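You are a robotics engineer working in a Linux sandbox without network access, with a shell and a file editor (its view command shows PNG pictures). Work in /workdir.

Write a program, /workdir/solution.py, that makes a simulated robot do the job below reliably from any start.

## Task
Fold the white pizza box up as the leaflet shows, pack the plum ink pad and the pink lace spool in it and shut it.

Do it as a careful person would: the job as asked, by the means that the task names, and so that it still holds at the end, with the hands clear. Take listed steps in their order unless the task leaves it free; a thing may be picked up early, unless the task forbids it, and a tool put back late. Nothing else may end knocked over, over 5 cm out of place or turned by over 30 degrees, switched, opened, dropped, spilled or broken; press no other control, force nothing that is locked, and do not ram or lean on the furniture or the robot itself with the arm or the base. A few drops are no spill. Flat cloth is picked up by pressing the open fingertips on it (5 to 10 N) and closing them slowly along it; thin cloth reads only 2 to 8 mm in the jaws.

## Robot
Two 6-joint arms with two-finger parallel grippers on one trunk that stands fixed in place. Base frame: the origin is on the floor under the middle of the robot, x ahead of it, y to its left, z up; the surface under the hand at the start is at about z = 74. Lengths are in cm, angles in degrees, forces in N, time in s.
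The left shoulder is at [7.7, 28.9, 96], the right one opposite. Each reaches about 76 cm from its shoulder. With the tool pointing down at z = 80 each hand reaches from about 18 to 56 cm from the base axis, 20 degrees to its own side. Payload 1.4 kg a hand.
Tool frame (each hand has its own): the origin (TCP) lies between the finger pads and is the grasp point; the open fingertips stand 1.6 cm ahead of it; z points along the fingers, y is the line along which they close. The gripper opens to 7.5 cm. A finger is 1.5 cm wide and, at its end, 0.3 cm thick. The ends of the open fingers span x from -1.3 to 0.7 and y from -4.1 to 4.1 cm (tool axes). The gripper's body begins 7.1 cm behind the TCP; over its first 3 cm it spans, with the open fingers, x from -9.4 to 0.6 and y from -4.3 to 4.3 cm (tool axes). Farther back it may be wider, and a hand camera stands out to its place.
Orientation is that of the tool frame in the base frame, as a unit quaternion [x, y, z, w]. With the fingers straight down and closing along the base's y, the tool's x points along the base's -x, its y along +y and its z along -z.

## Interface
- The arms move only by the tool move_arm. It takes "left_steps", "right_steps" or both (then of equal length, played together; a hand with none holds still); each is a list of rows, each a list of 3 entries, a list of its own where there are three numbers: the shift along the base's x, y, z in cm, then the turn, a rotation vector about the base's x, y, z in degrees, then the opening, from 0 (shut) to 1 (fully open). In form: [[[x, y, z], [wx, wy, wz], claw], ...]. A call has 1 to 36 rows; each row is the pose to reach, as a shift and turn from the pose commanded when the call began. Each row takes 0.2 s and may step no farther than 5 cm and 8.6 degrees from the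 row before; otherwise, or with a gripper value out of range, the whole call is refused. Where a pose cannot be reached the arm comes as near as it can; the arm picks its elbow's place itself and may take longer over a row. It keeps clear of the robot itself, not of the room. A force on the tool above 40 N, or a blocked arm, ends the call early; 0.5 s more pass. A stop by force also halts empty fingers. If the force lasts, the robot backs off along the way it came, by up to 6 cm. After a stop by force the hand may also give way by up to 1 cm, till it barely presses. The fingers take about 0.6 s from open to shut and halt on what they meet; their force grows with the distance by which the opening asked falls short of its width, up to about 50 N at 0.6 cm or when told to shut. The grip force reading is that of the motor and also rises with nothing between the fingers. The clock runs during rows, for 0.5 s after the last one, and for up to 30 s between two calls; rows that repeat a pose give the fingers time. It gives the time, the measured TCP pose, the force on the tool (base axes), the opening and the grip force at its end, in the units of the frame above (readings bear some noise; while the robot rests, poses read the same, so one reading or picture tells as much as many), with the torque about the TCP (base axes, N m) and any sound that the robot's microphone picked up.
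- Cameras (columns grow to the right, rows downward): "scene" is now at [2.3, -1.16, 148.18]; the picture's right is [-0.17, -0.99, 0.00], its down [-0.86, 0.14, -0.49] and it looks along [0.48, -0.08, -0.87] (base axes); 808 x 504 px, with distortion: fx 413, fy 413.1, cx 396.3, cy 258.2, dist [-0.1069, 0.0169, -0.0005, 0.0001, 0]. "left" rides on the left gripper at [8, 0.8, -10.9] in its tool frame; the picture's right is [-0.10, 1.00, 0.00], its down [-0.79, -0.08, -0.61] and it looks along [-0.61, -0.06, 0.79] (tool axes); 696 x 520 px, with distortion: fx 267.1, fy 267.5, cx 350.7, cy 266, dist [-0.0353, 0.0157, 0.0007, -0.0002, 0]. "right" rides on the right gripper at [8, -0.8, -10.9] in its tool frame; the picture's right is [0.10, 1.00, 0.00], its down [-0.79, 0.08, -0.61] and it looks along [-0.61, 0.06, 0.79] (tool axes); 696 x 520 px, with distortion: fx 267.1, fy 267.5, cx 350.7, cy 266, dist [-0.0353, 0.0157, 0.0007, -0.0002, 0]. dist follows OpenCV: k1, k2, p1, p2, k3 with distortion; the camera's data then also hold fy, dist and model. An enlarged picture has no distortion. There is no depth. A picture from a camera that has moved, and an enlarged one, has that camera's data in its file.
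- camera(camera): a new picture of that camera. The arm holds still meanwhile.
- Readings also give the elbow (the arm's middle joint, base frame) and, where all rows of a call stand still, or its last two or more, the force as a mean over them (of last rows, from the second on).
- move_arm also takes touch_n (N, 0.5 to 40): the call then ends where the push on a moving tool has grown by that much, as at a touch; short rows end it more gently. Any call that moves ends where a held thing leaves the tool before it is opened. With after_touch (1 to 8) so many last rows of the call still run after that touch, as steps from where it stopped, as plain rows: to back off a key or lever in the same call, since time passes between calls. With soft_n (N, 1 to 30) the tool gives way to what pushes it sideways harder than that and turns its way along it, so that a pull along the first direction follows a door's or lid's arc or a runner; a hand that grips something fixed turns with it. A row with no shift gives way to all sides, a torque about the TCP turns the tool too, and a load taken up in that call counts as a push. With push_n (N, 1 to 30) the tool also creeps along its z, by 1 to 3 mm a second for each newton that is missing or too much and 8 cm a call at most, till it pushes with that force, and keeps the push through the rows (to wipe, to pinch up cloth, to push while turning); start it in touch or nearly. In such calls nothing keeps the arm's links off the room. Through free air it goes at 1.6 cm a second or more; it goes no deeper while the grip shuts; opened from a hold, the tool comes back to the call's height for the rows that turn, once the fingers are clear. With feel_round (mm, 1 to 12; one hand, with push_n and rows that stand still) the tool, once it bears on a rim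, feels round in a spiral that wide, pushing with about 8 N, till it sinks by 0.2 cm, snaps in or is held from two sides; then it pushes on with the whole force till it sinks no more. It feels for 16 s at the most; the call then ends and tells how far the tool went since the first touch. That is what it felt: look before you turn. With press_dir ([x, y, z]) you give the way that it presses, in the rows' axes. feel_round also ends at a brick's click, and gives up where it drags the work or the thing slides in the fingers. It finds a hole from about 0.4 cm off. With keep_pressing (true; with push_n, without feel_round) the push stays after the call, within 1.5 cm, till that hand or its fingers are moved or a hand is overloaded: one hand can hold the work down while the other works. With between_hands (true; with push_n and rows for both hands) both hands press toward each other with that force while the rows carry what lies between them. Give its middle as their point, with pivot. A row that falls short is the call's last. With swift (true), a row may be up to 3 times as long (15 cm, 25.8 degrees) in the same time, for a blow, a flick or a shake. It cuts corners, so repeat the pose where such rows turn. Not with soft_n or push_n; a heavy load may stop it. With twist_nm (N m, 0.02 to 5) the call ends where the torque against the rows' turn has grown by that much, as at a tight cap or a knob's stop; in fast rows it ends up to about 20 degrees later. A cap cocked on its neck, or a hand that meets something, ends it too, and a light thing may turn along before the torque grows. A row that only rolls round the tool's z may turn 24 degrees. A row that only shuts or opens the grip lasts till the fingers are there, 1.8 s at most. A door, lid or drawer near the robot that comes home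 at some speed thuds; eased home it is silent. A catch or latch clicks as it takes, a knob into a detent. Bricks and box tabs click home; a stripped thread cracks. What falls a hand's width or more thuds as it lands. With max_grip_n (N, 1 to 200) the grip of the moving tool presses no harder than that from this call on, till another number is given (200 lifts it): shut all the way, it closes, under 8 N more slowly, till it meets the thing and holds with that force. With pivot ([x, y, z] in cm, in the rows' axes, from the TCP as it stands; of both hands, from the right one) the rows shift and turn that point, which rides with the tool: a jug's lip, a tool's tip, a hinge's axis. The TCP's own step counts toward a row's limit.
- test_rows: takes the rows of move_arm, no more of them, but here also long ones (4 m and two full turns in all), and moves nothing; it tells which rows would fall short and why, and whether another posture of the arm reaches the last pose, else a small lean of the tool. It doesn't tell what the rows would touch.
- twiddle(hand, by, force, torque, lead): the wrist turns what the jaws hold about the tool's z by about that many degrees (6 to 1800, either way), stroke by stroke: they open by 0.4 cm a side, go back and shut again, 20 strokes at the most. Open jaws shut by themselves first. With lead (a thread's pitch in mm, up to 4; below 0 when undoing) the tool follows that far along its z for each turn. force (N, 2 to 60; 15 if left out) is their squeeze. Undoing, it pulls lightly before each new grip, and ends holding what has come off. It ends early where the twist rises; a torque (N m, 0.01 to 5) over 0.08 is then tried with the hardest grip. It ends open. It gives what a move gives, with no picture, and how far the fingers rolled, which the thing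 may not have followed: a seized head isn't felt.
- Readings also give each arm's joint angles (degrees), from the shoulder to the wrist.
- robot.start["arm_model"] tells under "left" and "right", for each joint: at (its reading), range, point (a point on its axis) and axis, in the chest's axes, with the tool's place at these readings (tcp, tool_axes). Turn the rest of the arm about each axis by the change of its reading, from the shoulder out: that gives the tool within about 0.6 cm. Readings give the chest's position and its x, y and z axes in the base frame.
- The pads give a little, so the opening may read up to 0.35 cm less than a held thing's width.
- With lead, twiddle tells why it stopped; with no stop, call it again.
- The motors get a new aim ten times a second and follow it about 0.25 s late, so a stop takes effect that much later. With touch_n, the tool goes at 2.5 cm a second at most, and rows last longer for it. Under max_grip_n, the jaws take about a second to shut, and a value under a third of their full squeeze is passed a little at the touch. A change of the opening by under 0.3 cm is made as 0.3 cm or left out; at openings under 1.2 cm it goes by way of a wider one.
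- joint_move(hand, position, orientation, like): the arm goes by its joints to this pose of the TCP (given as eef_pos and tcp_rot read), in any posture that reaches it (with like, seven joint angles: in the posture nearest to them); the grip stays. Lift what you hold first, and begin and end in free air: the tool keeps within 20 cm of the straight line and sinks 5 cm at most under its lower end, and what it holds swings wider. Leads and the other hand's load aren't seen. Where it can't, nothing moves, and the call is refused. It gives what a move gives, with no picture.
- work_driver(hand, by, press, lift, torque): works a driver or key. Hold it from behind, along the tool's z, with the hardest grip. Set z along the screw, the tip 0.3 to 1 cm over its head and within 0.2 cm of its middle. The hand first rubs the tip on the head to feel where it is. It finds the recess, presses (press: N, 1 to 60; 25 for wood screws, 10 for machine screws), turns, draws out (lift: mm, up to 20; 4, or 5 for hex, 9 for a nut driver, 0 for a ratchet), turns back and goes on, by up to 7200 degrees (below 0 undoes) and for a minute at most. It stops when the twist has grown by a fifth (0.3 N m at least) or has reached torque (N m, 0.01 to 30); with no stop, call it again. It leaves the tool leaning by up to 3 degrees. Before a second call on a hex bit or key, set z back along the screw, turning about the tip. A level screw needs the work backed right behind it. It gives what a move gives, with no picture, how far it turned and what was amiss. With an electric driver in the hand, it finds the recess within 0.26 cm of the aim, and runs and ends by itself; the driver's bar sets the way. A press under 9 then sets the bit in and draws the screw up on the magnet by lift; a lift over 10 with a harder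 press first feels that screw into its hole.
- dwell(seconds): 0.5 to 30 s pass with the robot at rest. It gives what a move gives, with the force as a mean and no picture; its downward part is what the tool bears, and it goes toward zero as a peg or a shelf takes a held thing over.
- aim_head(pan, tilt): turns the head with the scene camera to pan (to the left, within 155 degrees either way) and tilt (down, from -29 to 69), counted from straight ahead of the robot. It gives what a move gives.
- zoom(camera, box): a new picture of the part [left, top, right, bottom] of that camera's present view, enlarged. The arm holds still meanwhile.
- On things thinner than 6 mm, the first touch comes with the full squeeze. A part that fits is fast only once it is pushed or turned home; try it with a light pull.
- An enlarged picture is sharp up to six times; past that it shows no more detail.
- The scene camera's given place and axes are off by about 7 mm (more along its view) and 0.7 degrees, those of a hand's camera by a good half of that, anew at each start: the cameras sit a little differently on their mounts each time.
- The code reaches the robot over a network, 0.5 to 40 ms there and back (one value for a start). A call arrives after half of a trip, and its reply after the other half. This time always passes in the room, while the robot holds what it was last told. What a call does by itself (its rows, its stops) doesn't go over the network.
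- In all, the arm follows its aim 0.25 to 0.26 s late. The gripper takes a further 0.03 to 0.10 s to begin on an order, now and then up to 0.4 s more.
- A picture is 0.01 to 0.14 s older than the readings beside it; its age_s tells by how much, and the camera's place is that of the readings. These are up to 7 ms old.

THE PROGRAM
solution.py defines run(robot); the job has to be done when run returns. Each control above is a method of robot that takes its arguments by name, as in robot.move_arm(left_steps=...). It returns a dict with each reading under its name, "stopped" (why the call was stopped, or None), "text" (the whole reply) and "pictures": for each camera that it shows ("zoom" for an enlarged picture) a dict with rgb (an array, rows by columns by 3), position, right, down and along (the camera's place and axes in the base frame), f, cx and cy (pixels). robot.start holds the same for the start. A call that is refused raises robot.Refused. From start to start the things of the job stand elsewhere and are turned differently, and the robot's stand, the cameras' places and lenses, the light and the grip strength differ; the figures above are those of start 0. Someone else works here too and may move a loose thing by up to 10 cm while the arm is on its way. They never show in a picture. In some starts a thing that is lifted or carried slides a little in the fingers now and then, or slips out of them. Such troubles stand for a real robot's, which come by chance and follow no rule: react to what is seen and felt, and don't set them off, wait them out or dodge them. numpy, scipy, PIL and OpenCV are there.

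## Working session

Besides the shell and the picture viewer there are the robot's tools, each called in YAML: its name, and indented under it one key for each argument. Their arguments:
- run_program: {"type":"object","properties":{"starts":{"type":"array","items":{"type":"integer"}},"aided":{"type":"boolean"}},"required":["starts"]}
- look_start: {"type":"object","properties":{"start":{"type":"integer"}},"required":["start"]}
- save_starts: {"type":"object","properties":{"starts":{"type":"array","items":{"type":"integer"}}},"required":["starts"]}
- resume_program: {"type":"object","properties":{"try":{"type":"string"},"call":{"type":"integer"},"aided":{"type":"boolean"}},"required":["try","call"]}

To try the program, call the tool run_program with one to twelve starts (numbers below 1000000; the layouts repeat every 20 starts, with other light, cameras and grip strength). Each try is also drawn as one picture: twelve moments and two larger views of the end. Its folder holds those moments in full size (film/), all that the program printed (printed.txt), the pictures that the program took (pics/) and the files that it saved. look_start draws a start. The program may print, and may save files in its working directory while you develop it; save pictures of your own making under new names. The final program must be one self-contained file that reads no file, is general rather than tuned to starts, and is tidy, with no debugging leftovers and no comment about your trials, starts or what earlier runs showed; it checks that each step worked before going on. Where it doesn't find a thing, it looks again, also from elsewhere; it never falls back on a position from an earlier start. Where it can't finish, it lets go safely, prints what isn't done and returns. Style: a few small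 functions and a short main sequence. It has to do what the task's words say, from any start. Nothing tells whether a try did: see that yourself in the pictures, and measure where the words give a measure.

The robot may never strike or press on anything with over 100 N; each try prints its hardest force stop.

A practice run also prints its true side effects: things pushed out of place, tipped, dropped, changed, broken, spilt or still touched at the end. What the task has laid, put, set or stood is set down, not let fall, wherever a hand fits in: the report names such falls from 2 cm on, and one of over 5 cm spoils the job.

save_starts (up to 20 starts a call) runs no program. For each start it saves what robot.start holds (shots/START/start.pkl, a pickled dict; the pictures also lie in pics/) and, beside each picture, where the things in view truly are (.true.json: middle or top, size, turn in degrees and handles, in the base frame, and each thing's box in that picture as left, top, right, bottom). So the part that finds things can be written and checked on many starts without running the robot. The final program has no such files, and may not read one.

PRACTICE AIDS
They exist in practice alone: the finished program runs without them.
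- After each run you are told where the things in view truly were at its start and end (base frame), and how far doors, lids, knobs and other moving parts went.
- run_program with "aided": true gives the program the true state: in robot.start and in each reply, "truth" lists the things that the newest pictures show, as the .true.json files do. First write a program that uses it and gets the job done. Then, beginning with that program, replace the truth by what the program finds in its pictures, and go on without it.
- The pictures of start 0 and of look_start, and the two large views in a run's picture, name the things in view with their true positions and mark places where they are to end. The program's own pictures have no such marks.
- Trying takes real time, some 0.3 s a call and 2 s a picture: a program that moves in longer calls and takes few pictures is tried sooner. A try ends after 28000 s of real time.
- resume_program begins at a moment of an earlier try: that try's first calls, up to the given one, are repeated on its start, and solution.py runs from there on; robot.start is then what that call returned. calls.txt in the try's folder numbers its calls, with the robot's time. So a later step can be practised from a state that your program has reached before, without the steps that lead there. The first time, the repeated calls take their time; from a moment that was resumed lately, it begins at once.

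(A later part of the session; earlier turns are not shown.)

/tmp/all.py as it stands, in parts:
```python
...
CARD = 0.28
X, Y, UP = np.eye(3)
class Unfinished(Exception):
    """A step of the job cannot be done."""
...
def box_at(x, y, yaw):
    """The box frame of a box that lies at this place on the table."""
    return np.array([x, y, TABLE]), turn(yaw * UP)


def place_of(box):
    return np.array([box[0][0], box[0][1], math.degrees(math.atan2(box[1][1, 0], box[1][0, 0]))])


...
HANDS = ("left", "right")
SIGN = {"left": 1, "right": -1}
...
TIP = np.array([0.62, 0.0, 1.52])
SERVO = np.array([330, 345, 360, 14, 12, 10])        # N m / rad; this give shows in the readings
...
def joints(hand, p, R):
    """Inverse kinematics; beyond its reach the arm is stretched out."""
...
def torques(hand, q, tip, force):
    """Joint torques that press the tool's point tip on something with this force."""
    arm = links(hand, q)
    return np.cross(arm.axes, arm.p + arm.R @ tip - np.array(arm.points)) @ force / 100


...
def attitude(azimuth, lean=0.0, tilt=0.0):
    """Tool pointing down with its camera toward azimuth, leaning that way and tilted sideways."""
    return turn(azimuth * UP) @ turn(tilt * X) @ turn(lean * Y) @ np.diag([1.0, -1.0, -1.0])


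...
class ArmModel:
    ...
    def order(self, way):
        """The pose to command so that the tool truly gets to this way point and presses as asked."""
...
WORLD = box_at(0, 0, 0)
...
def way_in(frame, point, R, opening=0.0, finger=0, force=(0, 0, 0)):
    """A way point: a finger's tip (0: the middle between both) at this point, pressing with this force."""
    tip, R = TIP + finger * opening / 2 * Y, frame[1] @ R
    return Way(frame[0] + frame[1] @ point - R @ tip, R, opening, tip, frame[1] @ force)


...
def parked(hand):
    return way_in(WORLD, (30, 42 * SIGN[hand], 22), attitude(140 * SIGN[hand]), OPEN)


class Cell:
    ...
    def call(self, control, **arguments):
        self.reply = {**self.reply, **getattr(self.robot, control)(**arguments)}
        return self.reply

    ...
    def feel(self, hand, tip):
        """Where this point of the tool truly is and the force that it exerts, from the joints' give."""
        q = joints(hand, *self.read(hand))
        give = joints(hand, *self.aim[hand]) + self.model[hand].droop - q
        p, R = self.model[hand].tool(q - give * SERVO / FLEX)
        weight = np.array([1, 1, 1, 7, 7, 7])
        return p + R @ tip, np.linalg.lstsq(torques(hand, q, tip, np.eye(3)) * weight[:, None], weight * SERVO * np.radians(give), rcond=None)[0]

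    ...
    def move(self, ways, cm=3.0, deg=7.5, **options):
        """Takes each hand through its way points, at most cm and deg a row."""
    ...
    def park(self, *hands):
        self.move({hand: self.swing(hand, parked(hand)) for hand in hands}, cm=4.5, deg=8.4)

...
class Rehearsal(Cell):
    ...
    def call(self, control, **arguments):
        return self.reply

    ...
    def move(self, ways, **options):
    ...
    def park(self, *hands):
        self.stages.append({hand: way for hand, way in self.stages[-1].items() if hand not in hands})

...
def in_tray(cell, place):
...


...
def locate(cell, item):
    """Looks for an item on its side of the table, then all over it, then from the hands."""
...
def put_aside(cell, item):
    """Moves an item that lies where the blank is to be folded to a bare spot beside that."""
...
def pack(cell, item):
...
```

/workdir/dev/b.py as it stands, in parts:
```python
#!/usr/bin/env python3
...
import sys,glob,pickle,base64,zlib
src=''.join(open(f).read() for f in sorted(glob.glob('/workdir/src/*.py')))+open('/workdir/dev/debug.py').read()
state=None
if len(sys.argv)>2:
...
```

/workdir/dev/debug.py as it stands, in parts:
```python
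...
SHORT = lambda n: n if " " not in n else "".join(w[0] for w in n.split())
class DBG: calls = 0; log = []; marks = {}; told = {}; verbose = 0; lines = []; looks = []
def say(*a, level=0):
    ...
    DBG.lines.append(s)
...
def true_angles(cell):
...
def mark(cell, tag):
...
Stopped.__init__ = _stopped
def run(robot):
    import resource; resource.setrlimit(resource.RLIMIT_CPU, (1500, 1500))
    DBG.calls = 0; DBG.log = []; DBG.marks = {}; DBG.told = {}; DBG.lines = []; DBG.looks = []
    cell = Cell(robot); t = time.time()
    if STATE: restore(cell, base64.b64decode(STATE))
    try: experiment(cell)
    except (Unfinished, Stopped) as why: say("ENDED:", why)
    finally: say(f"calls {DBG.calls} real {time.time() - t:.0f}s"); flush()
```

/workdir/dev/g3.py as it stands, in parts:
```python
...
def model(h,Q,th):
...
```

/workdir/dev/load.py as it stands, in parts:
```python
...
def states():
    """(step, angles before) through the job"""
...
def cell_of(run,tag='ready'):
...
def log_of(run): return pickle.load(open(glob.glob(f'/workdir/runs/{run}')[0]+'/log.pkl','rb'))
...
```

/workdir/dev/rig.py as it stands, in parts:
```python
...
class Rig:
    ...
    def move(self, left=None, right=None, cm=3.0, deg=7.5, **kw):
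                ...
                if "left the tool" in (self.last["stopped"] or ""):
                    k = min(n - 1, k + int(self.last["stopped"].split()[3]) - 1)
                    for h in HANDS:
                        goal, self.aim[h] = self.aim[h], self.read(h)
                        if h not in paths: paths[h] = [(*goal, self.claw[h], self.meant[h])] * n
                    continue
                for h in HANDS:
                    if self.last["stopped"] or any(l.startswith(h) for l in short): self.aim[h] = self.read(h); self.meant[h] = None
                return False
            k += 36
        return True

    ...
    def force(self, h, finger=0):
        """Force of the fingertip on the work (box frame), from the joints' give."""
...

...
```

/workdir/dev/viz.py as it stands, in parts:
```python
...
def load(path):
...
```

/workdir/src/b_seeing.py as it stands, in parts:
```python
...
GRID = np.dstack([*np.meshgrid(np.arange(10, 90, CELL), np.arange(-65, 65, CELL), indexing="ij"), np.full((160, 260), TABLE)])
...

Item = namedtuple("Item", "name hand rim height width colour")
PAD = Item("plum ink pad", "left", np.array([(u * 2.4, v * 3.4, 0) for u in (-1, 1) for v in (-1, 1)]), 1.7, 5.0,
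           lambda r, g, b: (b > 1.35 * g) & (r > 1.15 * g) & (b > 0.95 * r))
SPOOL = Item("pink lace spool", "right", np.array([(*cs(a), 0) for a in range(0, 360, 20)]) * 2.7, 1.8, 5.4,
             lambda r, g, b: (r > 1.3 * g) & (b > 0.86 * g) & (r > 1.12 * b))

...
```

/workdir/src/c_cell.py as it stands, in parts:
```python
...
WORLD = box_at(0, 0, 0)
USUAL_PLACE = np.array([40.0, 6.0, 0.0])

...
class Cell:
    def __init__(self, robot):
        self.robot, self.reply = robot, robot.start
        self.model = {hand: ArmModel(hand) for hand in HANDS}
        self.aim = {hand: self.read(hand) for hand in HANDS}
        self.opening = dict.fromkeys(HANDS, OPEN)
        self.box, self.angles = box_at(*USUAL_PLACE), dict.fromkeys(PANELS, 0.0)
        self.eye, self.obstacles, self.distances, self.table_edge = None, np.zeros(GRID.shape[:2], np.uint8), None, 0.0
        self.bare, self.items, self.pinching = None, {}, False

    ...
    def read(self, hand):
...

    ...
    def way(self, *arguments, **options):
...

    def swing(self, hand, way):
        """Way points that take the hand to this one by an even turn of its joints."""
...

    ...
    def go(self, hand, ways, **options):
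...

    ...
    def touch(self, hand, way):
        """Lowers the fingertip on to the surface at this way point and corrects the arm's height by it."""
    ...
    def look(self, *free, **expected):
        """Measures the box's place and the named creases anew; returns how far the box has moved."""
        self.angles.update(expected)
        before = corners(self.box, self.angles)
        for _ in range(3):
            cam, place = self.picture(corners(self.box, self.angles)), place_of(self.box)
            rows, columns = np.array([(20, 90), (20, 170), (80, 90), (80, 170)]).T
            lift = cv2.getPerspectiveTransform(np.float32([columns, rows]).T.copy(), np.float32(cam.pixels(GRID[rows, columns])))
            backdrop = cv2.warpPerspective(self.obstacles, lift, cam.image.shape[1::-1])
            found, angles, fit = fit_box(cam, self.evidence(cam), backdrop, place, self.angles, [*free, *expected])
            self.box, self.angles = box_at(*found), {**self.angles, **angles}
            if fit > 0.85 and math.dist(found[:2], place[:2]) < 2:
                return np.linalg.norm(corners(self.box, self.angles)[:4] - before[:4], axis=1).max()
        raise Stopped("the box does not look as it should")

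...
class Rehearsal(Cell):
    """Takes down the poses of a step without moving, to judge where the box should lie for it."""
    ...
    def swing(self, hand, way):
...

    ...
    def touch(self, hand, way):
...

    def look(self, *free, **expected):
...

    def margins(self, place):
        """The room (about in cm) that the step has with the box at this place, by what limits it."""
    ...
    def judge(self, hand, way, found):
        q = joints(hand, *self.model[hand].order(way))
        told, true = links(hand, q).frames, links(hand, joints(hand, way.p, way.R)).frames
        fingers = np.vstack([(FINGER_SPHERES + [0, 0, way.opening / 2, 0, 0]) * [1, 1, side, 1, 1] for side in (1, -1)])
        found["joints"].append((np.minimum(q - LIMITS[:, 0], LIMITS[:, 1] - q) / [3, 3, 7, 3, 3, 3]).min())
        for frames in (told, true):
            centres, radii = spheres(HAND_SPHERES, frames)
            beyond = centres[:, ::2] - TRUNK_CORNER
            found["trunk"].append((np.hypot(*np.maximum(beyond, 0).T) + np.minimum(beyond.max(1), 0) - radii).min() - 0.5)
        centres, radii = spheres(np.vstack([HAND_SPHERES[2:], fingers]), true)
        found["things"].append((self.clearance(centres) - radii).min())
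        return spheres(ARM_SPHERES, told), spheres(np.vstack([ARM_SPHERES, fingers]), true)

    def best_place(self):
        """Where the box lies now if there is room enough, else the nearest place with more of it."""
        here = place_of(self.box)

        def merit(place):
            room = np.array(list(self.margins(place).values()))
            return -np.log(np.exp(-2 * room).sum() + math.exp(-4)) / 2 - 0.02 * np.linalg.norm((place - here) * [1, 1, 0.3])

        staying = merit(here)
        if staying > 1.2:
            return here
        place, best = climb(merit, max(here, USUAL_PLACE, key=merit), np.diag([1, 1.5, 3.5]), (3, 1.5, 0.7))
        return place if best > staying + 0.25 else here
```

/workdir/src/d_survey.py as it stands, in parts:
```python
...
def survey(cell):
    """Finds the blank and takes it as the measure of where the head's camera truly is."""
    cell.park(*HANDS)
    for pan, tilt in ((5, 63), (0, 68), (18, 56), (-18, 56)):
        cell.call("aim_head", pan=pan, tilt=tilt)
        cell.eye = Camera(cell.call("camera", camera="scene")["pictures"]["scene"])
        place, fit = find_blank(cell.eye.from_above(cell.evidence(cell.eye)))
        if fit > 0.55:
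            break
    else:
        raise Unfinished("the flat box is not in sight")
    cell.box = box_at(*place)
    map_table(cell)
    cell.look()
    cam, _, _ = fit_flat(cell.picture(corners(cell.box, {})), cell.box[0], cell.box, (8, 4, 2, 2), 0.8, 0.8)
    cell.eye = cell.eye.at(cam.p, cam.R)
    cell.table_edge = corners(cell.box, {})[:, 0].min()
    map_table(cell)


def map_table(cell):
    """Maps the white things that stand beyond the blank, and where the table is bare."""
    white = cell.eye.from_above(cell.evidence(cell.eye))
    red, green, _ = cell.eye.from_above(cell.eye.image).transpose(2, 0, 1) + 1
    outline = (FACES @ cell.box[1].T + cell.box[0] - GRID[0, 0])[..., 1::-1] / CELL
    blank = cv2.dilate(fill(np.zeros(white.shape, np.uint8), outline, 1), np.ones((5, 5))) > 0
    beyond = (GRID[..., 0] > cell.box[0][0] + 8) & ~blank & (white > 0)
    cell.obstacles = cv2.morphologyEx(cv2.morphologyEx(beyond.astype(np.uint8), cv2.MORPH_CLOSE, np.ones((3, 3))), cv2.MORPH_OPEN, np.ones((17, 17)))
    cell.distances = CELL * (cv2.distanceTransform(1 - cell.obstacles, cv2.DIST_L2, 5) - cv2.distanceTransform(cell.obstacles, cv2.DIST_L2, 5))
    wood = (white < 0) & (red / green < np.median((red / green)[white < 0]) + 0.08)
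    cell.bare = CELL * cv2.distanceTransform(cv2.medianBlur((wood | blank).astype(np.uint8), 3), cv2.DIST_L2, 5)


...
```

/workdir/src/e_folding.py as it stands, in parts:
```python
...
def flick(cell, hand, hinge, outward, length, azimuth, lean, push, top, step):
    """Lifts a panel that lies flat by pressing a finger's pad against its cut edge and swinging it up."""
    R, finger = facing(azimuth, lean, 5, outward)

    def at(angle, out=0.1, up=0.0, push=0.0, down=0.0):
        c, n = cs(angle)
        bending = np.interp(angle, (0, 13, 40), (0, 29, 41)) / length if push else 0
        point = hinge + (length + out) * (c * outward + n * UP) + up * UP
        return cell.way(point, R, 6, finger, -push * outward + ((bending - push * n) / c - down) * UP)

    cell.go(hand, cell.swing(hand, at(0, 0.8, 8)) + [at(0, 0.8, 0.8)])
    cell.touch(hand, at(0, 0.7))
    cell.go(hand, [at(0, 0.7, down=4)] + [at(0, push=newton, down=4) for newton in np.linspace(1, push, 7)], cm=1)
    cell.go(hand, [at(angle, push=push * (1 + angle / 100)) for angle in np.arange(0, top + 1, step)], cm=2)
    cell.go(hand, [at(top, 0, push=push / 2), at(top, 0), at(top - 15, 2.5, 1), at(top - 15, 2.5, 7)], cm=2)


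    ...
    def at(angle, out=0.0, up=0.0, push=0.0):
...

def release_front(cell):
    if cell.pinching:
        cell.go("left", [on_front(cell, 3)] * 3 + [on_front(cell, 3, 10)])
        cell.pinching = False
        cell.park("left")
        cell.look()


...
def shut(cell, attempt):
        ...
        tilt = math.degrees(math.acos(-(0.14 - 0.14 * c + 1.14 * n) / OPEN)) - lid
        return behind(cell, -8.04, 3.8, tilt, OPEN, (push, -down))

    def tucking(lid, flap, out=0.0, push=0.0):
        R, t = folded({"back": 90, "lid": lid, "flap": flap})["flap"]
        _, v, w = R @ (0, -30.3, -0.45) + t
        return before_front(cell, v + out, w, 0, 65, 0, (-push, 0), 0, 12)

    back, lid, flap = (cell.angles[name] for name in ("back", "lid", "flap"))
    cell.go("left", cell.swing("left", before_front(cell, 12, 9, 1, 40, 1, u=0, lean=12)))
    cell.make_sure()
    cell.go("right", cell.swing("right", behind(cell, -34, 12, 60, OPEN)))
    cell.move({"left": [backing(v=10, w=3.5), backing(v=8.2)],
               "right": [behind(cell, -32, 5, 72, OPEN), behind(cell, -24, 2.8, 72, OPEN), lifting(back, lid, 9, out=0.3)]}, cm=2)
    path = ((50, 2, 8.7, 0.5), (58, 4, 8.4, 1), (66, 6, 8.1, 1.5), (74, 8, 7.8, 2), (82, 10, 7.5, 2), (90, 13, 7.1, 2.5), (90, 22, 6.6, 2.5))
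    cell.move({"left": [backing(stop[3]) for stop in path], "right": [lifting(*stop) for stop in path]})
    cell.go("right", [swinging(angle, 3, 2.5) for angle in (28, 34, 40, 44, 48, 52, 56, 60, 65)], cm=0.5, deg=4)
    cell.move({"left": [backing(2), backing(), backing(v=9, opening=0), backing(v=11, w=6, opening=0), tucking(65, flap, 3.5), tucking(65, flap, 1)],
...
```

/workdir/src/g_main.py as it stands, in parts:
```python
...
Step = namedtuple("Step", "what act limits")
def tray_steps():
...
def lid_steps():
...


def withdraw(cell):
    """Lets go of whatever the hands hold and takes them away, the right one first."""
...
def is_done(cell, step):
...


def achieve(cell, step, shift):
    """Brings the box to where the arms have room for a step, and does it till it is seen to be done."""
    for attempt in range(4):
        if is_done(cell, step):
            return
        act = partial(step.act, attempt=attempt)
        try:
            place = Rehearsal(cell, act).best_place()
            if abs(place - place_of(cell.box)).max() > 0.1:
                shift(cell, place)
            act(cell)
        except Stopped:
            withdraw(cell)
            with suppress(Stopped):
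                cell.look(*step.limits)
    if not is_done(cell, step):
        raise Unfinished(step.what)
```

```bash
cd /workdir && python3 - <<'E'
s=open('src/c_cell.py').read()
s=s.replace("USUAL_PLACE = np.array([40.0, 6.0, 0.0])","ROOMY_PLACES = np.array([[40.0, 6.0, 0.0], [40.0, 14.0, -16.0]])")
s=s.replace("box_at(*USUAL_PLACE)","box_at(*ROOMY_PLACES[0])")
s=s.replace("max(here, USUAL_PLACE, key=merit)","max(here, *ROOMY_PLACES, key=merit)")
open('src/c_cell.py','w').write(s)
s=open('src/d_survey.py').read()
s=s.replace("""    beyond = (GRID[..., 0] > cell.box[0][0] + 8) & ~blank & (white > 0)
""","""    redness = red / green
    beyond = (GRID[..., 0] > cell.box[0][0] + 8) & ~blank & (white > 0) & (redness < np.median(redness[blank]) + 0.07)
""").replace("(red / green < np.median((red / green)[white < 0]) + 0.08)","(redness < np.median(redness[white < 0]) + 0.08)")
open('src/d_survey.py','w').write(s)
s=open('src/g_main.py').read()
s+='''

def persist(cell, what, attempt):
    """Repeats an attempt till it says that it has worked."""
    for _ in range(5):
        try:
            if attempt():
                return
        except Stopped:
            withdraw(cell)
    raise Unfinished(what)


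def clear_away(cell, item):
    if SIGN[item.hand] * locate(cell, item)[1] > item.keep_off:
        return True
    put_aside(cell, item)
    return False


def stow(cell, item):
    cell.look()
    if in_tray(cell, locate(cell, item)):
        return True
    pack(cell, item)
    return False


def prepare(cell):
    persist(cell, "find the flat box", partial(survey, cell))
    for hand in HANDS:
        persist(cell, f"measure the {hand} arm", partial(calibrate, cell, hand))
    for item in (PAD, SPOOL):
        persist(cell, f"move the {item.name} out of the way", partial(clear_away, cell, item))


def do_job(cell):
    for step in tray_steps():
        achieve(cell, step, drag)
    for step in lid_steps():
        achieve(cell, step, carry)
    release_front(cell)
    for item in (PAD, SPOOL):
        persist(cell, f"pack the {item.name}", partial(stow, cell, item))
    achieve(cell, Step("shut the lid", shut, {"back": (80, 100), "lid": (84, 110)}), carry)


def run(robot):
    cell = Cell(robot)
    try:
        prepare(cell)
        do_job(cell)
    except Unfinished as step:
        withdraw(cell)
        print(f"Not done: {step}, and what comes after it.")
'''
open('src/g_main.py','w').write(s)
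s=open('src/b_seeing.py').read()
s=s.replace('"name hand rim height width colour"','"name hand rim height width keep_off colour"').replace("1.7, 5.0,\n","1.7, 5.0, 30.5,\n").replace("1.8, 5.4,\n","1.8, 5.4, 28.0,\n")
open('src/b_seeing.py','w').write(s)
s=open('src/d_survey.py').read()
s=s.replace("""    else:
        raise Unfinished("the flat box is not in sight")""","""    else:
        return False""").replace("""[:, 0].min()
    map_table(cell)
""","""[:, 0].min()
    map_table(cell)
    return True
""")
open('src/d_survey.py','w').write(s)
s=open('src/e_folding.py').read()
s=s.replace("""    back, lid, flap = (cell.angles[name] for name in ("back", "lid", "flap"))
    cell.go("left", cell.swing""","""    release_front(cell)
    back, lid, flap = (cell.angles[name] for name in ("back", "lid", "flap"))
    cell.go("left", cell.swing""")
open('src/e_folding.py','w').write(s)
s=open('dev/debug.py').read()
s=s.replace('''def run(robot):
    import resource''','''_achieve = achieve
class Enough(Exception): pass
DBG.until = None
def achieve(cell, step, shift):
    if is_done(cell, step): return
    n = DBG.calls
    try: _achieve(cell, step, shift)
    finally:
        A = true_angles(cell)
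        say(f"== {step.what} #{n}-{DBG.calls} at", np.round(place_of(cell.box)), *(f"{SHORT(k)}={cell.angles[k]:.0f}" + (f"/{A[k]:.0f}" if k in A else "") for k in step.limits))
    mark(cell, step.what)
    if DBG.until and DBG.until in step.what: raise Enough()
_persist = persist
def persist(cell, what, attempt):
    n = DBG.calls; _persist(cell, what, attempt); say(f"== {what} #{n}-{DBG.calls}", level=0 if "pack" in what or DBG.calls - n > 40 else 1); mark(cell, what)
    if DBG.until and DBG.until in what: raise Enough()
def run(robot):
    import resource''').replace("except (Unfinished, Stopped) as why","except (Unfinished, Stopped, Enough) as why")
open('dev/debug.py','w').write(s)
E
cat > /tmp/t4.py <<'E'
exec(open('/workdir/dev/load.py').read())
S=states()
for run in ('058_start21','058_start22','058_start26','058_start28'):
    c=cell_of(run); print(run,place_of(c.box),c.table_edge,{k:v[1] for k,v in c.items.items()})
    if abs(c.items[PAD.name][1][1])<30.5: c.items[PAD.name][1][1:]=35,0
    for st,a in S:
        c.angles=a; t=time.time(); r=Rehearsal(c,partial(st.act,attempt=0)); p=r.best_place()
        m=r.margins(p); k=min(m,key=m.get)
        print('  ',st.what[:26].ljust(26),p if abs(p-place_of(c.box)).max()>.1 else '',k,round(m[k],1),f'{time.time()-t:.1f}s'); c.box=box_at(*p)
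E
python3 /tmp/t4.py
```

```text
058_start21 [33.42 -0.19 21.72] 16.871879968191873 {'plum ink pad': array([34.3, 28.9, -8.7]), 'pink lace spool': array([ 36.53, -38.41, -46.65])}
   lift the near side         [34.92 -2.59 19.27] arms 0.8 1.0s
   lift the far side           things 1.7 0.0s
   stand the far side up       things 1.7 0.0s
   stand the near side up     [40.7   0.45  0.  ] things 2.1 0.7s
   fold the far front ear in  [37.   1.5  0. ] things 3.5 0.7s
   fold the near front ear in  things 3.5 0.0s
   fold the far back ear in    arms 3.1 0.0s
   fold the near back ear in   things 3.5 0.0s
   lift the front              things 3.5 0.0s
   raise the front wall        arms 2.2 0.0s
   lock the inner wall         trunk 1.9 0.1s
   raise the back wall        [37.7   7.05  0.  ] things 3.1 0.9s
   fold the near wing in      [41.5  19.55 -7.95] trunk 2.7 0.9s
   fold the far wing in       [ 40.   17.3 -16. ] things 4.2 1.3s
   fold the flap in           [37.1   7.05  0.  ] arms 1.6 1.0s
   shut                        things 2.7 0.1s
058_start22 [ 30.43  -9.95 -24.8 ] 8.838380191639075 {'plum ink pad': array([35.62, 18.2 , 10.35]), 'pink lace spool': array([ 30.98, -49.66, -37.65])}
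   lift the near side         [ 42.3   12.95 -16.  ] things 0.9 0.7s
   lift the far side          [35.5  8.3 -8.3] arms 3.1 1.1s
   stand the far side up       things 4.4 0.0s
   stand the near side up     [ 39.9    4.8  -10.15] arms 2.5 1.4s
   fold the far front ear in   things 3.0 0.1s
   fold the near front ear in  things 3.0 0.1s
   fold the far back ear in   [37.7  0.3 -7.7] arms 3.1 1.3s
   fold the near back ear in   joints 1.8 0.1s
   lift the front              things 4.9 0.0s
   raise the front wall        arms 2.2 0.1s
   lock the inner wall         arms 4.0 0.1s
   raise the back wall         joints 2.0 0.1s
   fold the near wing in      [43.7  18.5  -7.95] joints 3.0 1.0s
   fold the far wing in       [ 37.7   16.25 -16.  ] things 4.0 1.0s
   fold the flap in           [37.1   7.05  0.  ] arms 1.6 0.9s
   shut                        things 3.1 0.1s
058_start26 [51.42 12.75 11.48] 36.19887633098032 {'plum ink pad': array([ 57.64,  43.09, -33.  ]), 'pink lace spool': array([ 50.97, -30.09, -43.2 ])}
   lift the near side         [44.72  7.2  42.98] arms 1.6 1.5s
   lift the far side           arms 2.5 0.1s
   stand the far side up       table 4.0 0.1s
   stand the near side up      arms 2.5 0.1s
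   fold the far front ear in  [44.6 10.5 15.4] table 3.9 1.3s
   fold the near front ear in  table 3.9 0.0s
   fold the far back ear in   [40.7   4.95 10.5 ] table 0.0 1.0s
   fold the near back ear in  [43.7   8.4  10.15] table 3.0 1.3s
   lift the front              table 3.0 0.0s
   raise the front wall        arms 2.2 0.1s
   lock the inner wall         table 3.0 0.1s
   raise the back wall        [45.2 10.5  0. ] things 3.3 1.4s
   fold the near wing in      [46.7 15.2 -5.5] joints 3.1 1.3s
   fold the far wing in       [ 44.5   11.75 -26.5 ] table 3.8 0.9s
   fold the flap in           [47.4  10.5   2.45] arms 1.3 0.8s
   shut                       [ 45.3   10.5  -15.75] joints 3.9 2.1s
058_start28 [ 45.51   2.12 -20.52] 25.41745400718974 {'plum ink pad': array([39.4 , 25.62, 29.55]), 'pink lace spool': array([ 40.73, -36.07, -93.3 ])}
   lift the near side         [ 39.3    3.75 -10.5 ] arms 2.5 1.1s
   lift the far side          [37.7  4.8  0. ] arms 2.4 0.8s
   stand the far side up       joints 4.7 0.0s
   stand the near side up      trunk 1.5 0.0s
   fold the far front ear in   arms 4.3 0.1s
   fold the near front ear in  joints 5.8 0.0s
   fold the far back ear in    arms 3.1 0.1s
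   fold the near back ear in   joints 3.3 0.0s
   lift the front              things 4.9 0.0s
   raise the front wall        things 2.1 0.0s
   lock the inner wall         things 3.4 0.1s
   raise the back wall         joints 1.6 0.1s
   fold the near wing in      [44.5 14.  -5.5] joints 3.1 0.8s
   fold the far wing in       [ 39.8   11.75 -20.9 ] joints 4.0 1.3s
   fold the flap in           [39.2  6.   0. ] arms 1.6 0.8s
   shut                        things 2.7 0.1s
```

```bash
cd /workdir && python3 - <<'E'
s=open('src/c_cell.py').read()
s=s.replace("""        found["joints"].append(""","""        if way.force[2] < -7.5:
            found["table"].append(way.p[0] - self.table_edge + 1)
        found["joints"].append(""")
s=s.replace("""- 0.02 * np.linalg.norm((place - here) * [1, 1, 0.3])""","""- 0.02 * np.linalg.norm((place - here) * [1, 1, 0.3]) - (place[2] / 50) ** 4""")
open('src/c_cell.py','w').write(s)
s=open('src/g_main.py').read()
s=s.replace("""            place = Rehearsal(cell, act).best_place()
            if abs(place - place_of(cell.box)).max() > 0.1:
                shift(cell, place)
""","""            for _ in range(3):
                place = Rehearsal(cell, act).best_place()
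                if abs(place - place_of(cell.box)).max() < 0.1:
                    break
                shift(cell, place)
""")
open('src/g_main.py','w').write(s)
s=open('src/e_folding.py').read()
s=s.replace("""    cell.go(hand, cell.swing(hand, at(0, 0.8, 8)) + [at(0, 0.8, 0.8)])
    cell.touch(hand, at(0, 0.7))
    cell.go(hand, [at(0, 0.7, down=4)] + [at""","""    cell.go(hand, cell.swing(hand, at(0, -0.8, 8)) + [at(0, -0.8, 1)])
    cell.touch(hand, at(0, -0.8, CARD))
    cell.go(hand, [at(0, -0.8, 0.8), at(0, 0.9, 0.8), at(0, 0.8, 0.2), at(0, 0.7, down=4)], cm=0.6)
    cell.go(hand, [at""")
open('src/e_folding.py','w').write(s)
E
cat > dev/x2.py <<'E'
def experiment(cell):
    DBG.verbose = 2; DBG.until = "lift the near"
    for item in (PAD, SPOOL):
        persist(cell, f"move the {item.name} out of the way", partial(clear_away, cell, item))
    do_job(cell)
E
python3 dev/b.py x2.py 058_start22 ready
```

```text
resume call 67 74036
```

resume_program:
  try: "058_start22"
  call: 67
  aided: true

```text
start 22: the program ran to its end; ended at 221 s after 63 calls; force stops 4, the hardest at 46 N; side effects: none; picture: runs/059_start22/film.png
truly, at the start (base frame, cm): white pizza box middle [30.9, -10.5, 74.1], turned 155.0 degrees; plum ink pad middle [36.0, 17.7, 74.8], turned -82.0 degrees; white pizza box inside top [30.8, -10.7, 74.3], turned 155.0 degrees; pink lace spool middle [31.5, -50.4, 74.9], turned -100.0 degrees; white pizza box right front ear middle [25.3, 3.6, 74.1], turned to -0.0 degrees (shut 90.0, open 0.0); white pizza box left lid wing middle [31.4, -33.3, 74.1], turned to 0.0 degrees (shut 90.0, open 0.0); white pizza box front wall middle [35.2, -1.2, 74.1], turned to -0.0 degrees (shut 90.0, open 0.0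); white pizza box wall top middle [36.4, 1.3, 74.1], turned to -0.0 degrees (shut 90.0, open 0.0); white pizza box right side middle [20.8, -5.9, 74.1], turned to 0.0 degrees (shut 90.0, open 0.0); white pizza box inner wall middle [37.5, 3.8, 74.1], turned to 0.0 degrees (shut 90.0, open 0.0); white pizza box lid middle [22.4, -28.8, 74.1], turned to -0.0 degrees (shut 90.0, open 0.0); white pizza box left back ear middle [36.5, -24.5, 74.1], turned to 0.0 degrees (shut 90.0, open 0.0); white pizza box lid flap middle [18.4, -37.3, 74.1], turned to 0.0 degrees (shut 90.0, open 0.0); white pizza box back wall middle [26.5, -19.9, 74.1], turned to -0.0 degrees (shut 90.0, open 0.0); white pizza box left front ear middle [45.3, -5.7, 74.1], turned to -0.0 degrees (shut 90.0, open 0.0); white pizza box right back ear middle [16.5, -15.2, 74.1], turned to 0.0 degrees (shut 90.0, open 0.0)
truly, at the end (base frame, cm): white pizza box middle [31.9, -8.1, 74.2], turned 155.0 degrees; plum ink pad middle [34.1, 34.5, 74.8], turned -89.0 degrees; white pizza box inside top [31.9, -8.2, 74.3], turned 155.0 degrees; pink lace spool middle [31.5, -50.4, 74.9], turned -100.0 degrees; white pizza box left lid wing middle [32.6, -30.8, 74.2], turned to 0.3 degrees (shut 90.0, open 0.0); white pizza box lid flap middle [19.7, -34.9, 74.2], turned to 0.1 degrees (shut 90.0, open 0.0); white pizza box lid middle [23.6, -26.4, 74.2], turned to -0.0 degrees (shut 90.0, open 0.0); pink t-shirt middle [51.5, 40.7, 76.2], its own corners (two of the hem, then the upper outer ends) [[53.8, 35.6, 74.3], [50.9, 41.1, 74.2], [57.7, 43.9, 74.1], [40.0, 36.3, 74.1]], the middle of its top edge [48.0, 45.2, 74.2], 22% lying open; white pizza box left back ear middle [37.7, -22.0, 74.2], turned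 to 0.0 degrees (shut 90.0, open 0.0); white pizza box back wall middle [27.7, -17.4, 74.2], turned to 0.0 degrees (shut 90.0, open 0.0); white pizza box right lid wing middle [14.3, -22.5, 74.2], turned to 0.1 degrees (shut 90.0, open 0.0); white pizza box left side middle [42.0, -12.6, 74.2], turned to 0.0 degrees (shut 90.0, open 0.0); white pizza box right back ear middle [17.6, -12.8, 74.2], turned to 0.0 degrees (shut 90.0, open 0.0); kit box leaflet middle [63.5, -23.6, 87.3], turned -78.0 degrees; white pizza box right front ear middle [26.2, 6.1, 74.2], turned to 0.0 degrees (shut 90.0, open 0.0); white pizza box inner wall middle [38.5, 6.3, 74.2], turned to -0.0 degrees (shut 90.0, open 0.0)
truly, parts that move: white pizza box right front ear turns from 90 (shut) to 0 (open) degrees: -0 at the start, -0 to -0 on the way, 0 at the end; white pizza box left lid wing turns from 90 (shut) to 0 (open) degrees: 0 at the start, 0 to 0.3 on the way, 0.3 at the end; white pizza box front wall turns from 90 (shut) to 0 (open) degrees: -0 at the start, -0 to -0 on the way, 0 at the end; white pizza box wall top turns from 90 (shut) to 0 (open) degrees: -0 at the start, -0 to -0 on the way, 0 at the end; white pizza box right side turns from 90 (shut) to 0 (open) degrees: 0 at the start, 0 to 0 on the way, 0 at the end; white pizza box inner wall turns from 90 (shut) to 0 (open) degrees: 0 at the start, 0 to 0 on the way, -0 at the end; white pizza box lid turns from 90 (shut) to 0 (open) degrees: -0 at the start, -0 to 0.1 on the way, -0 at the end; white pizza box left back ear turns from 90 (shut) to 0 (open) degrees: 0 at the start, 0 to 0 on the way, 0 at the end
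0 [32.1 -8.1 -24. 0. ]
#107 look [31.7 -7.6 -24.5] [-0.4 0.5 -0.5] fit 1.00
#108 drag<do_job<experiment L[3.32 4.35 2.74]|2 w0.0 R[3.32 -14.83 2.46]|2 w0.0 [32.1 -8.1 -24. 0. ]
#109 touch<touch<drag<do_job<experiment L[3.35 4.35 1.87]|7 w0.0 [32.1 -8.1 -24. 0. ]
#110 touch<touch<drag<do_job<experiment L[3.33 4.38 1.82]|8 w0.0 [32.1 -8.1 -24. 0. ]
touch left 0.01
#111 touch<touch<drag<do_job<experiment R[3.26 -14.87 1.83]|26 w0.0 [32.1 -8.1 -24. 0. ]
#112 touch<touch<drag<do_job<experiment R[3.14 -14.99 1.65]|30 w0.0 [32.1 -8.1 -24. 0. ]
touch right 0.24
#113 drag<do_job<experiment L[3.44 4.44 1.9 ]|6 w0.0 R[3.41 -14.85 2.11]|21 w0.1 [32. -8.1 -24. 0. ]
#113 drag<do_job<experiment STOP stopped in row 5 (right hand): the force on the tool passed its limit at 45 N (the readings are from after the []
Stopped: stopped in row 5 (right hand): the force on the tool passed 
#114 withdraw<do_job<experiment R[3.3 -17.22 13.59]|3 w2.1 [32. -8.1 -24. 0. ]
#115 park<withdraw<do_job<experiment [32. -8.1 -24. 0. ]
#116 withdraw<do_job<experiment L[1.33 6.58 13.5 ]|2 w2.0 [32. -8.1 -25. 0. ]
#117 park<withdraw<do_job<experiment [32. -8.1 -25. 0. ]
#118 look [31.7 -7.4 -24.5] [-0.3 0.7 0.5] fit 1.00 near=-4
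#119 drag<do_job<experiment L[3.14 4.44 10.55]|2 w0.0 R[3.17 -14.98 10.36]|2 w0.0 [32. -8.1 -25. 0. ]
#120 look [31.6 -7.4 -24.5] [-0.4 0.7 0.5] fit 0.99
#121 drag<do_job<experiment L[3.21 4.38 2.6 ]|3 w0.0 R[3.34 -14.93 2.45]|3 w0.0 [32. -8.1 -25. 0. ]
#122 touch<touch<drag<do_job<experiment L[3.21 4.43 1.86]|5 w0.0 [32. -8.1 -25. 0. ]
#123 touch<touch<drag<do_job<experiment L[3.2 4.44 1.78]|11 w0.0 [32. -8.1 -25. 0. ]
touch left 0.11
#124 touch<touch<drag<do_job<experiment R[3.02 -15.07 1.86]|32 w0.0 [32. -8.1 -25. 0. ]
touch right 0.04
#125 drag<do_job<experiment L[3.29 4.4 1.97]|7 w0.0 R[3.3 -14.93 2.17]|22 w0.1 [32. -8. -25. 0.]
#125 drag<do_job<experiment STOP stopped in row 5 (right hand): the force on the tool passed its limit at 46 N (the readings are from after the []
Stopped: stopped in row 5 (right hand): the force on the tool passed 
#126 withdraw<do_job<experiment R[3.29 -17.46 13.54]|3 w2.1 [32. -8. -25. 0.]
#127 park<withdraw<do_job<experiment [32. -8. -25. 0.]
#128 withdraw<do_job<experiment L[1.29 6.58 13.51]|2 w2.0 [31.9 -8.1 -25. 0. ]
#129 park<withdraw<do_job<experiment [31.9 -8.1 -25. 0. ]
#130 look [31.6 -7.4 -24.5] [-0.3 0.7 0.5] fit 1.00 near=-7
== lift the near side #81-130 at [32. -7. -25.] near=-7
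ENDED: lift the near side
calls 130 real 115s
```

```bash
cd /workdir && head -42 runs/059_start22/trace.txt | cut -c1-200; cat > /tmp/t5.py <<'E'
exec(open('/workdir/dev/load.py').read())
log,_=log_of('059_start22'); c=cell_of('059_start22','move the pink lace spool out of the way')
for n,ctl,wh,aim,r in log:
    if 82<=n<=90 or 108<=n<=113:
        if ctl!='move_arm': continue
        c.reply=r
        print(n,wh[:12],*[(h[0],np.round(r[h+'_eef_pos'],1).tolist(),r[h+'_wrist_force'],np.round(joints(h,*c.read(h))).tolist()) for h in ('right',)])
print(log[45][4]['text'][:1500])
E
python3 /tmp/t5.py
```

```text
#70 pick<put_aside<clear_away<persist<persis L[-7.27 28.04 9.69]|3 w7.5 [30.9 -10.5 -25. 0. ]
#71 pick<put_aside<clear_away<persist<persis L[-7.24 27.94 6.23]|2 w7.5 [30.9 -10.5 -25. 0. ]
#73 pick<put_aside<clear_away<persist<persis L[-7.09 27.9 1.97]|2 w7.5 [30.9 -10.5 -25. 0. ]
#74 pick<put_aside<clear_away<persist<persis L[-7.06 27.95 1.96]|1 w5.0 [30.9 -10.5 -25. 0. ]
#75 bring<put_aside<clear_away<persist<persi L[-15.68 42.51 3.21]|5 w5.0 [30.9 -10.5 -25. 0. ]
#76 bring<put_aside<clear_away<persist<persi L[-15.74 42.51 2.81]|1 w5.0 [30.9 -10.5 -25. 0. ]
#77 bring<put_aside<clear_away<persist<persi L[-15.76 42.28 1.88]|2 w5.0 [30.9 -10.5 -25. 0. ]
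#78 bring<put_aside<clear_away<persist<persi L[-15.73 42.4 10.74]|2 w6.3 [30.9 -10.5 -25. 0. ]
#79 park<bring<put_aside<clear_away<persist< [30.9 -10.5 -25. 0. ]
== move the plum ink pad out of the way #67-80
MARK move the plum ink pad out of the way 80
== move the pink lace spool out of the way #80-81
MARK move the pink lace spool out of the way 81
#82 drag<do_job<experiment L[3.47 4.14 10.81]|1 w0.0 R[3.47 -15.07 10.62]|2 w0.0 [30.9 -10.5 -25. 0. ]
#83 look [30.4 -10. -24.8] [-0.5 0.6 0.2] fit 0.99
#84 drag<do_job<experiment L[3.56 3.98 2.87]|2 w0.0 R[3.54 -14.9 2.7 ]|3 w0.0 [30.9 -10.5 -25. 0. ]
#85 touch<touch<drag<do_job<experiment L[3.54 4.1 2.07]|6 w0.0 [30.9 -10.5 -25. 0. ]
#86 touch<touch<drag<do_job<experiment L[3.51 4.07 2. ]|9 w0.0 [30.9 -10.5 -25. 0. ]
touch left -0.17
#87 touch<touch<drag<do_job<experiment R[3.49 -14.98 1.99]|21 w0.0 [30.9 -10.5 -25. 0. ]
touch right -0.11
#88 drag<do_job<experiment L[3.59 5.24 1.93]|4 w0.0 R[3.55 -13.79 1.96]|3 w0.0 [31.2 -9.7 -25. 0. ]
#88 drag<do_job<experiment STOP stopped in row 6 (right hand): the force on the tool passed its limit at 40 N (the readings are from after the []
Stopped: stopped in row 6 (right hand): the force on the tool passed 
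#89 withdraw<do_job<experiment R[3.74 -16.29 13.84]|2 w2.0 [31.2 -9.7 -25. 0. ]
#90 park<withdraw<do_job<experiment [31.2 -9.7 -25. 0. ]
#91 withdraw<do_job<experiment L[1.39 7.4 13.67]|5 w2.0 [31.2 -9.7 -25. 0. ]
#92 park<withdraw<do_job<experiment [31.2 -9.7 -25. 0. ]
#93 look [30.9 -9.1 -24.5] [-0.3 0.6 0.5] fit 1.00 near=-6
#94 drag<do_job<experiment L[3.15 4.54 10.56]|4 w0.0 R[3.41 -15.07 10.57]|2 w0.0 [31.2 -9.7 -25. 0. ]
#95 look [30.8 -9.1 -24.5] [-0.4 0.6 0.5] fit 0.99
#96 drag<do_job<experiment L[3.36 4.46 2.68]|1 w0.0 R[3.5 -15. 2.66]|2 w0.0 [31.2 -9.7 -25. 0. ]
#97 touch<touch<drag<do_job<experiment L[3.35 4.43 1.88]|8 w0.0 [31.2 -9.7 -25. 0. ]
#98 touch<touch<drag<do_job<experiment L[3.29 4.39 1.83]|8 w0.0 [31.2 -9.7 -25. 0. ]
touch left -0.01
#99 touch<touch<drag<do_job<experiment R[3.5 -15. 1.89]|17 w0.0 [31.2 -9.7 -25. 0. ]
touch right 0.01
#100 drag<do_job<experiment L[3.45 7.03 1.9 ]|6 w0.0 R[3.72 -13.29 1.97]|6 w0.0 [31.9 -8.2 -24. 0. ]
#100 drag<do_job<experiment STOP stopped in row 8 (right hand): the force on the tool passed its limit at 40 N (the readings are from after the []
Stopped: stopped in row 8 (right hand): the force on the tool passed 
#101 withdraw<do_job<experiment R[3.66 -15.05 13.78]|2 w2.0 [31.9 -8.2 -24. 0. ]
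#102 park<withdraw<do_job<experiment [31.9 -8.2 -24. 0. ]
82 drag<do_job< ('r', [27.6, -25.7, 84.7], [2.3, -0.8, -0.1], [7.0, -9.0, 144.0, 34.0, 72.0, -58.0])
84 drag<do_job< ('r', [27.5, -25.6, 76.7], [0.1, -0.7, 2.4], [8.0, 8.0, 153.0, 8.0, 72.0, -58.0])
85 touch<touch< ('r', [27.5, -25.6, 76.6], [1.5, -0.4, -0.3], [8.0, 8.0, 153.0, 8.0, 72.0, -58.0])
86 touch<touch< ('r', [27.5, -25.6, 76.6], [0.8, -0.3, 1.1], [8.0, 8.0, 153.0, 7.0, 72.0, -58.0])
87 touch<touch< ('r', [27.4, -25.6, 76.0], [-5.2, -1.4, 20.2], [8.0, 10.0, 153.0, 6.0, 72.0, -57.0])
88 drag<do_job< ('r', [28.0, -24.5, 76.1], [1.9, -0.2, 2.3], [11.0, 11.0, 152.0, 6.0, 73.0, -54.0])
89 withdraw<do_ ('r', [27.2, -26.9, 88.0], [-0.4, 0.1, -2.0], [5.0, -14.0, 139.0, 45.0, 73.0, -60.0])
90 park<withdra ('r', [30.7, -42.2, 97.7], [-4.2, 1.1, -1.2], [-18.0, 4.0, 101.0, 73.0, 92.0, -56.0])
108 drag<do_job< ('r', [28.8, -22.9, 76.6], [-0.8, -0.6, 1.9], [13.0, 11.0, 150.0, 6.0, 72.0, -52.0])
109 touch<touch< ('r', [28.8, -23.0, 76.5], [-0.3, -0.2, 2.0], [13.0, 11.0, 150.0, 6.0, 72.0, -53.0])
110 touch<touch< ('r', [28.8, -23.0, 76.5], [0.1, 0.2, 1.6], [13.0, 11.0, 150.0, 6.0, 72.0, -53.0])
111 touch<touch< ('r', [28.7, -23.0, 75.9], [-5.1, -3.5, 25.6], [13.0, 13.0, 150.0, 4.0, 72.0, -52.0])
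112 touch<touch< ('r', [28.5, -23.0, 75.8], [-2.9, -2.5, 29.4], [13.0, 13.0, 150.0, 4.0, 72.0, -52.0])
113 drag<do_job< ('r', [28.8, -23.0, 76.0], [-1.7, -0.9, 20.7], [14.0, 13.0, 149.0, 5.0, 74.0, -50.0])
t: 184.6
left_eef_pos: [36.98, -6.22, 76.37]
left_tcp_rot: [0.566, 0.799, -0.119, 0.163]
left_wrist_force: [-3.6, 4.0, 2.2]
left_moment: [-0.09, 0.01, -0.04]
left_width: 0.0
left_grip_force: 0.0
left_joint angles: [48.2, 47.3, 0.0, 89.1, 21.9, 81.0, -20.7]
left_elbow: [20.31, 14.0, 113.9]
right_eef_pos: [28.84, -22.97, 75.98]
right_tcp_rot: [-0.539, 0.824, 0.094, 0.148]
right_wrist_force: [-1.7, -0.9, 20.7]
right_moment: [-0.07, 0.09, -0.04]
right_width: 0.08
right_grip_force: 4.9
right_joint angles: [14.1, 12.8, 0.0, 149.1, 5.2, 74.3, -50.5]
right_elbow: [13.58, -28.11, 121.7]
left joints allow a turn about the tool's z of: [100.0, -140.0]
right joints allow a turn about the tool's z of: [180.0, -60.0]
chest position: [-0.01, -0.0, 95.98]
chest axes: [[1.0, 0.0, 0.0003], [0.0, 1.0, -0.0001], [-0.0003, 0.0001, 1.0]]
head pan, tilt: [4.9, 63.0]
stops so far: 3, the hardest at 45 N
stopped in row 5 (right hand): the force on the tool passed its limit at 45 N (the readings are from after the stop); the commanded pose is now the measured one
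```

```bash
cd /workdir && cat > /tmp/t5.py <<'E'
exec(open('/workdir/dev/load.py').read())
log,_=log_of('059_start22'); c=cell_of('059_start22','move the pink lace spool out of the way')
print(c.model['right'].droop,c.model['left'].droop)
for i,(n,ctl,wh,aim,r) in enumerate(log[:-1]):
    if 82<=n<=87 or 96<=n<=99 or 108<=n<=112 or 121<=n<=124:
        if ctl!='move_arm': continue
        c.reply=r; c.aim=log[i+1][3]
        for h in HANDS:
            q=joints(h,*c.read(h)); give=joints(h,*c.aim[h])+c.model[h].droop-q
            print(n if h=='left' else '  ',h[0],give,c.feel(h,TIP)[1].round(0),np.round(r[h+'_wrist_force']),end=' ')
        print()
print(torques('right',q,TIP,-UP*10),np.degrees(torques('right',q,TIP,-UP*10)/SERVO))
E
python3 /tmp/t5.py
```

```text
[-0.07 -0.15  0.05  0.03  0.15 -0.16] [ 0.01  0.08 -0.08  0.13  0.19 -0.11]
82 l [ 0.17  0.26 -0.03 -0.33  0.14  0.17] [ 0. -1. -3.] [-0.  1.  1.]    r [ 0.05 -0.17  0.11 -0.14 -0.18 -0.68] [0. 0. 0.] [ 2. -1. -0.] 
84 l [ 0.02  0.35 -0.12 -0.03  0.13  0.06] [ 0. -1. -4.] [ 1. -1.  1.]    r [-0.25  0.22 -0.05  0.14 -0.18 -0.78] [ 0.  0. -4.] [ 0. -1.  2.] 
85 l [ 0.16  0.43 -0.05 -0.4   0.22  0.04] [ 1. -1. -5.] [-2.  3.  5.]    r [-0.24  0.02 -0.06  0.25 -0.23 -0.75] [-0. -0.  1.] [ 2. -0. -0.] 
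86 l [ 0.08  0.55  0.23 -0.95  0.13  0.08] [ 1. -2. -8.] [-2.  3.  8.]    r [-0.24 -0.01 -0.07  0.28 -0.23 -0.75] [-0. -0.  2.] [ 1. -0.  1.] 
87 l [ 0.11  0.63  0.03 -0.68  0.2  -0.  ] [ 1. -2. -8.] [-3.  3.  8.]    r [-0.26  0.64  0.16 -0.76 -0.35 -0.89] [  2.   2. -20.] [-5. -1. 20.] 
96 l [ 0.03  0.07  0.19 -1.28 -0.9   0.41] [ 0. -2. -3.] [-0.  1.  1.]    r [-0.14  0.2  -0.19  0.13 -0.2  -0.31] [ 0.  0. -2.] [0. 1. 2.] 
97 l [ 0.02  0.01  0.55 -1.79 -0.84  0.4 ] [ 1. -2. -4.] [-4.  5.  5.]    r [-0.1   0.11 -0.25  0.24 -0.11 -0.43] [-0. -0.  1.] [-0.  0.  1.] 
98 l [-0.11  0.27  0.59 -2.12 -1.01  0.24] [ 1. -3. -8.] [-2.  3.  8.]    r [-0.1   0.13 -0.27  0.25 -0.11 -0.44] [-0. -0.  1.] [-0. -0.  1.] 
99 l [-0.06  0.26  0.6  -2.09 -0.88  0.26] [ 1. -3. -8.] [-1.  2.  8.]    r [-0.1   0.4   0.01 -0.4  -0.15 -0.41] [  1.   1. -11.] [-2. -1. 17.] 
108 l [-0.05  0.14  0.2  -1.22 -0.95  0.16] [ 0. -2. -4.] [-0.  0.  2.]    r [-0.13 -0.38 -0.35  0.86  0.63  0.01] [-2. -3. 15.] [-1. -1.  2.] 
109 l [-0.01 -0.05  0.6  -1.62 -0.89  0.11] [ 0. -2. -4.] [-4.  3.  5.]    r [-0.03 -0.48 -0.35  0.88  0.76  0.11] [-2. -3. 17.] [-0. -0.  2.] 
110 l [ 0.02  0.23  0.6  -1.9  -0.88  0.13] [ 1. -3. -7.] [-0.  1.  8.]    r [-0.04 -0.46 -0.37  0.89  0.76  0.1 ] [-2. -3. 17.] [0. 0. 2.] 
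111 l [ 0.06  0.18  0.69 -1.96 -0.86  0.17] [ 1. -3. -7.] [-1.  2.  8.]    r [-0.07  0.1   0.05 -0.41  0.73 -0.04] [ 1. -0. -3.] [-5. -4. 26.] 
112 l [ 0.05  0.17  0.72 -1.97 -0.87  0.16] [ 1. -3. -7.] [-1.  1.  8.]    r [ 0.05  0.33  0.1  -1.13  0.82 -0.08] [  2.   1. -11.] [-3. -2. 29.] 
121 l [-0.1   0.43 -0.78 -0.24 -0.93 -0.01] [-0. -1. -1.] [-1.  2.  2.]    r [ 0.18 -0.62  0.02  0.11  0.82  0.08] [-1. -2. 14.] [-0.  0.  3.] 
122 l [-0.02  0.54 -0.63 -0.62 -0.87  0.07] [ 0. -2. -4.] [ 0. -1.  5.]    r [ 0.16 -0.6  -0.06  0.17  0.82  0.06] [-1. -3. 15.] [-1. -0.  2.] 
123 l [-0.03  0.61 -0.24 -1.32 -0.96 -0.08] [ 1. -3. -7.] [-4.  5.  8.]    r [ 0.16 -0.6  -0.06  0.17  0.82  0.06] [-1. -3. 15.] [1. 0. 2.] 
124 l [ 0.    0.66 -0.37 -1.09 -0.85 -0.01] [ 1. -3. -7.] [-3.  4.  9.]    r [ 0.13  0.19  0.2  -1.63  0.98 -0.19] [  2.   1. -10.] [-3. -3. 32.] 
[ 0.    2.13  1.53  0.25  0.18 -0.01] [ 0.    0.35  0.24  1.01  0.87 -0.06]
```

```bash
cd /workdir && cat > dev/x3.py <<'E'
def experiment(cell):
    def tour(tag):
        out = {h: [] for h in HANDS}
        for x, y, w, az, lean in ((38, 18, 8, 90, 38), (44, 14, 14, 180, 10), (30, 22, 10, 120, 20), (38, 18, 8, 90, 38), (42, 25, 16, 90, 10), (38, 18, 8, 90, 38)):
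            cell.move({h: cell.swing(h, way_in(WORLD, (x, y * SIGN[h], w), attitude(az * SIGN[h], lean))) for h in HANDS})
            for h in HANDS: out[h].append(joints(h, *cell.aim[h]) - joints(h, *cell.read(h)))
        for h in HANDS: say(tag, h, np.mean(out[h], 0), np.std(out[h], 0))
    tour("before")
    R = attitude(90, 20)
    with suppress(Stopped): cell.go("left", [way_in(WORLD, (38, 18, 2), R)]); cell.go("left", [way_in(WORLD, (38, 18, -3), R)], cm=.4)
    withdraw(cell); tour("stopped")
    cell.park(*HANDS)
    for h in HANDS:
        p, R = cell.model[h].order(parked(h)); p = p + [0, 0, 1]
        r = cell.call("joint_move", hand=h, position=p.tolist(), orientation=Rotation.from_matrix(R).as_quat().tolist()); cell.aim[h] = (p, R)
        say(r["text"][-200:], joints(h, *cell.aim[h]) - joints(h, *cell.read(h)))
    tour("jointmove")
E
python3 dev/b.py x3.py 059_start22 "move the pink lace spool out of the way"
```

```text
resume call 81 74060
```

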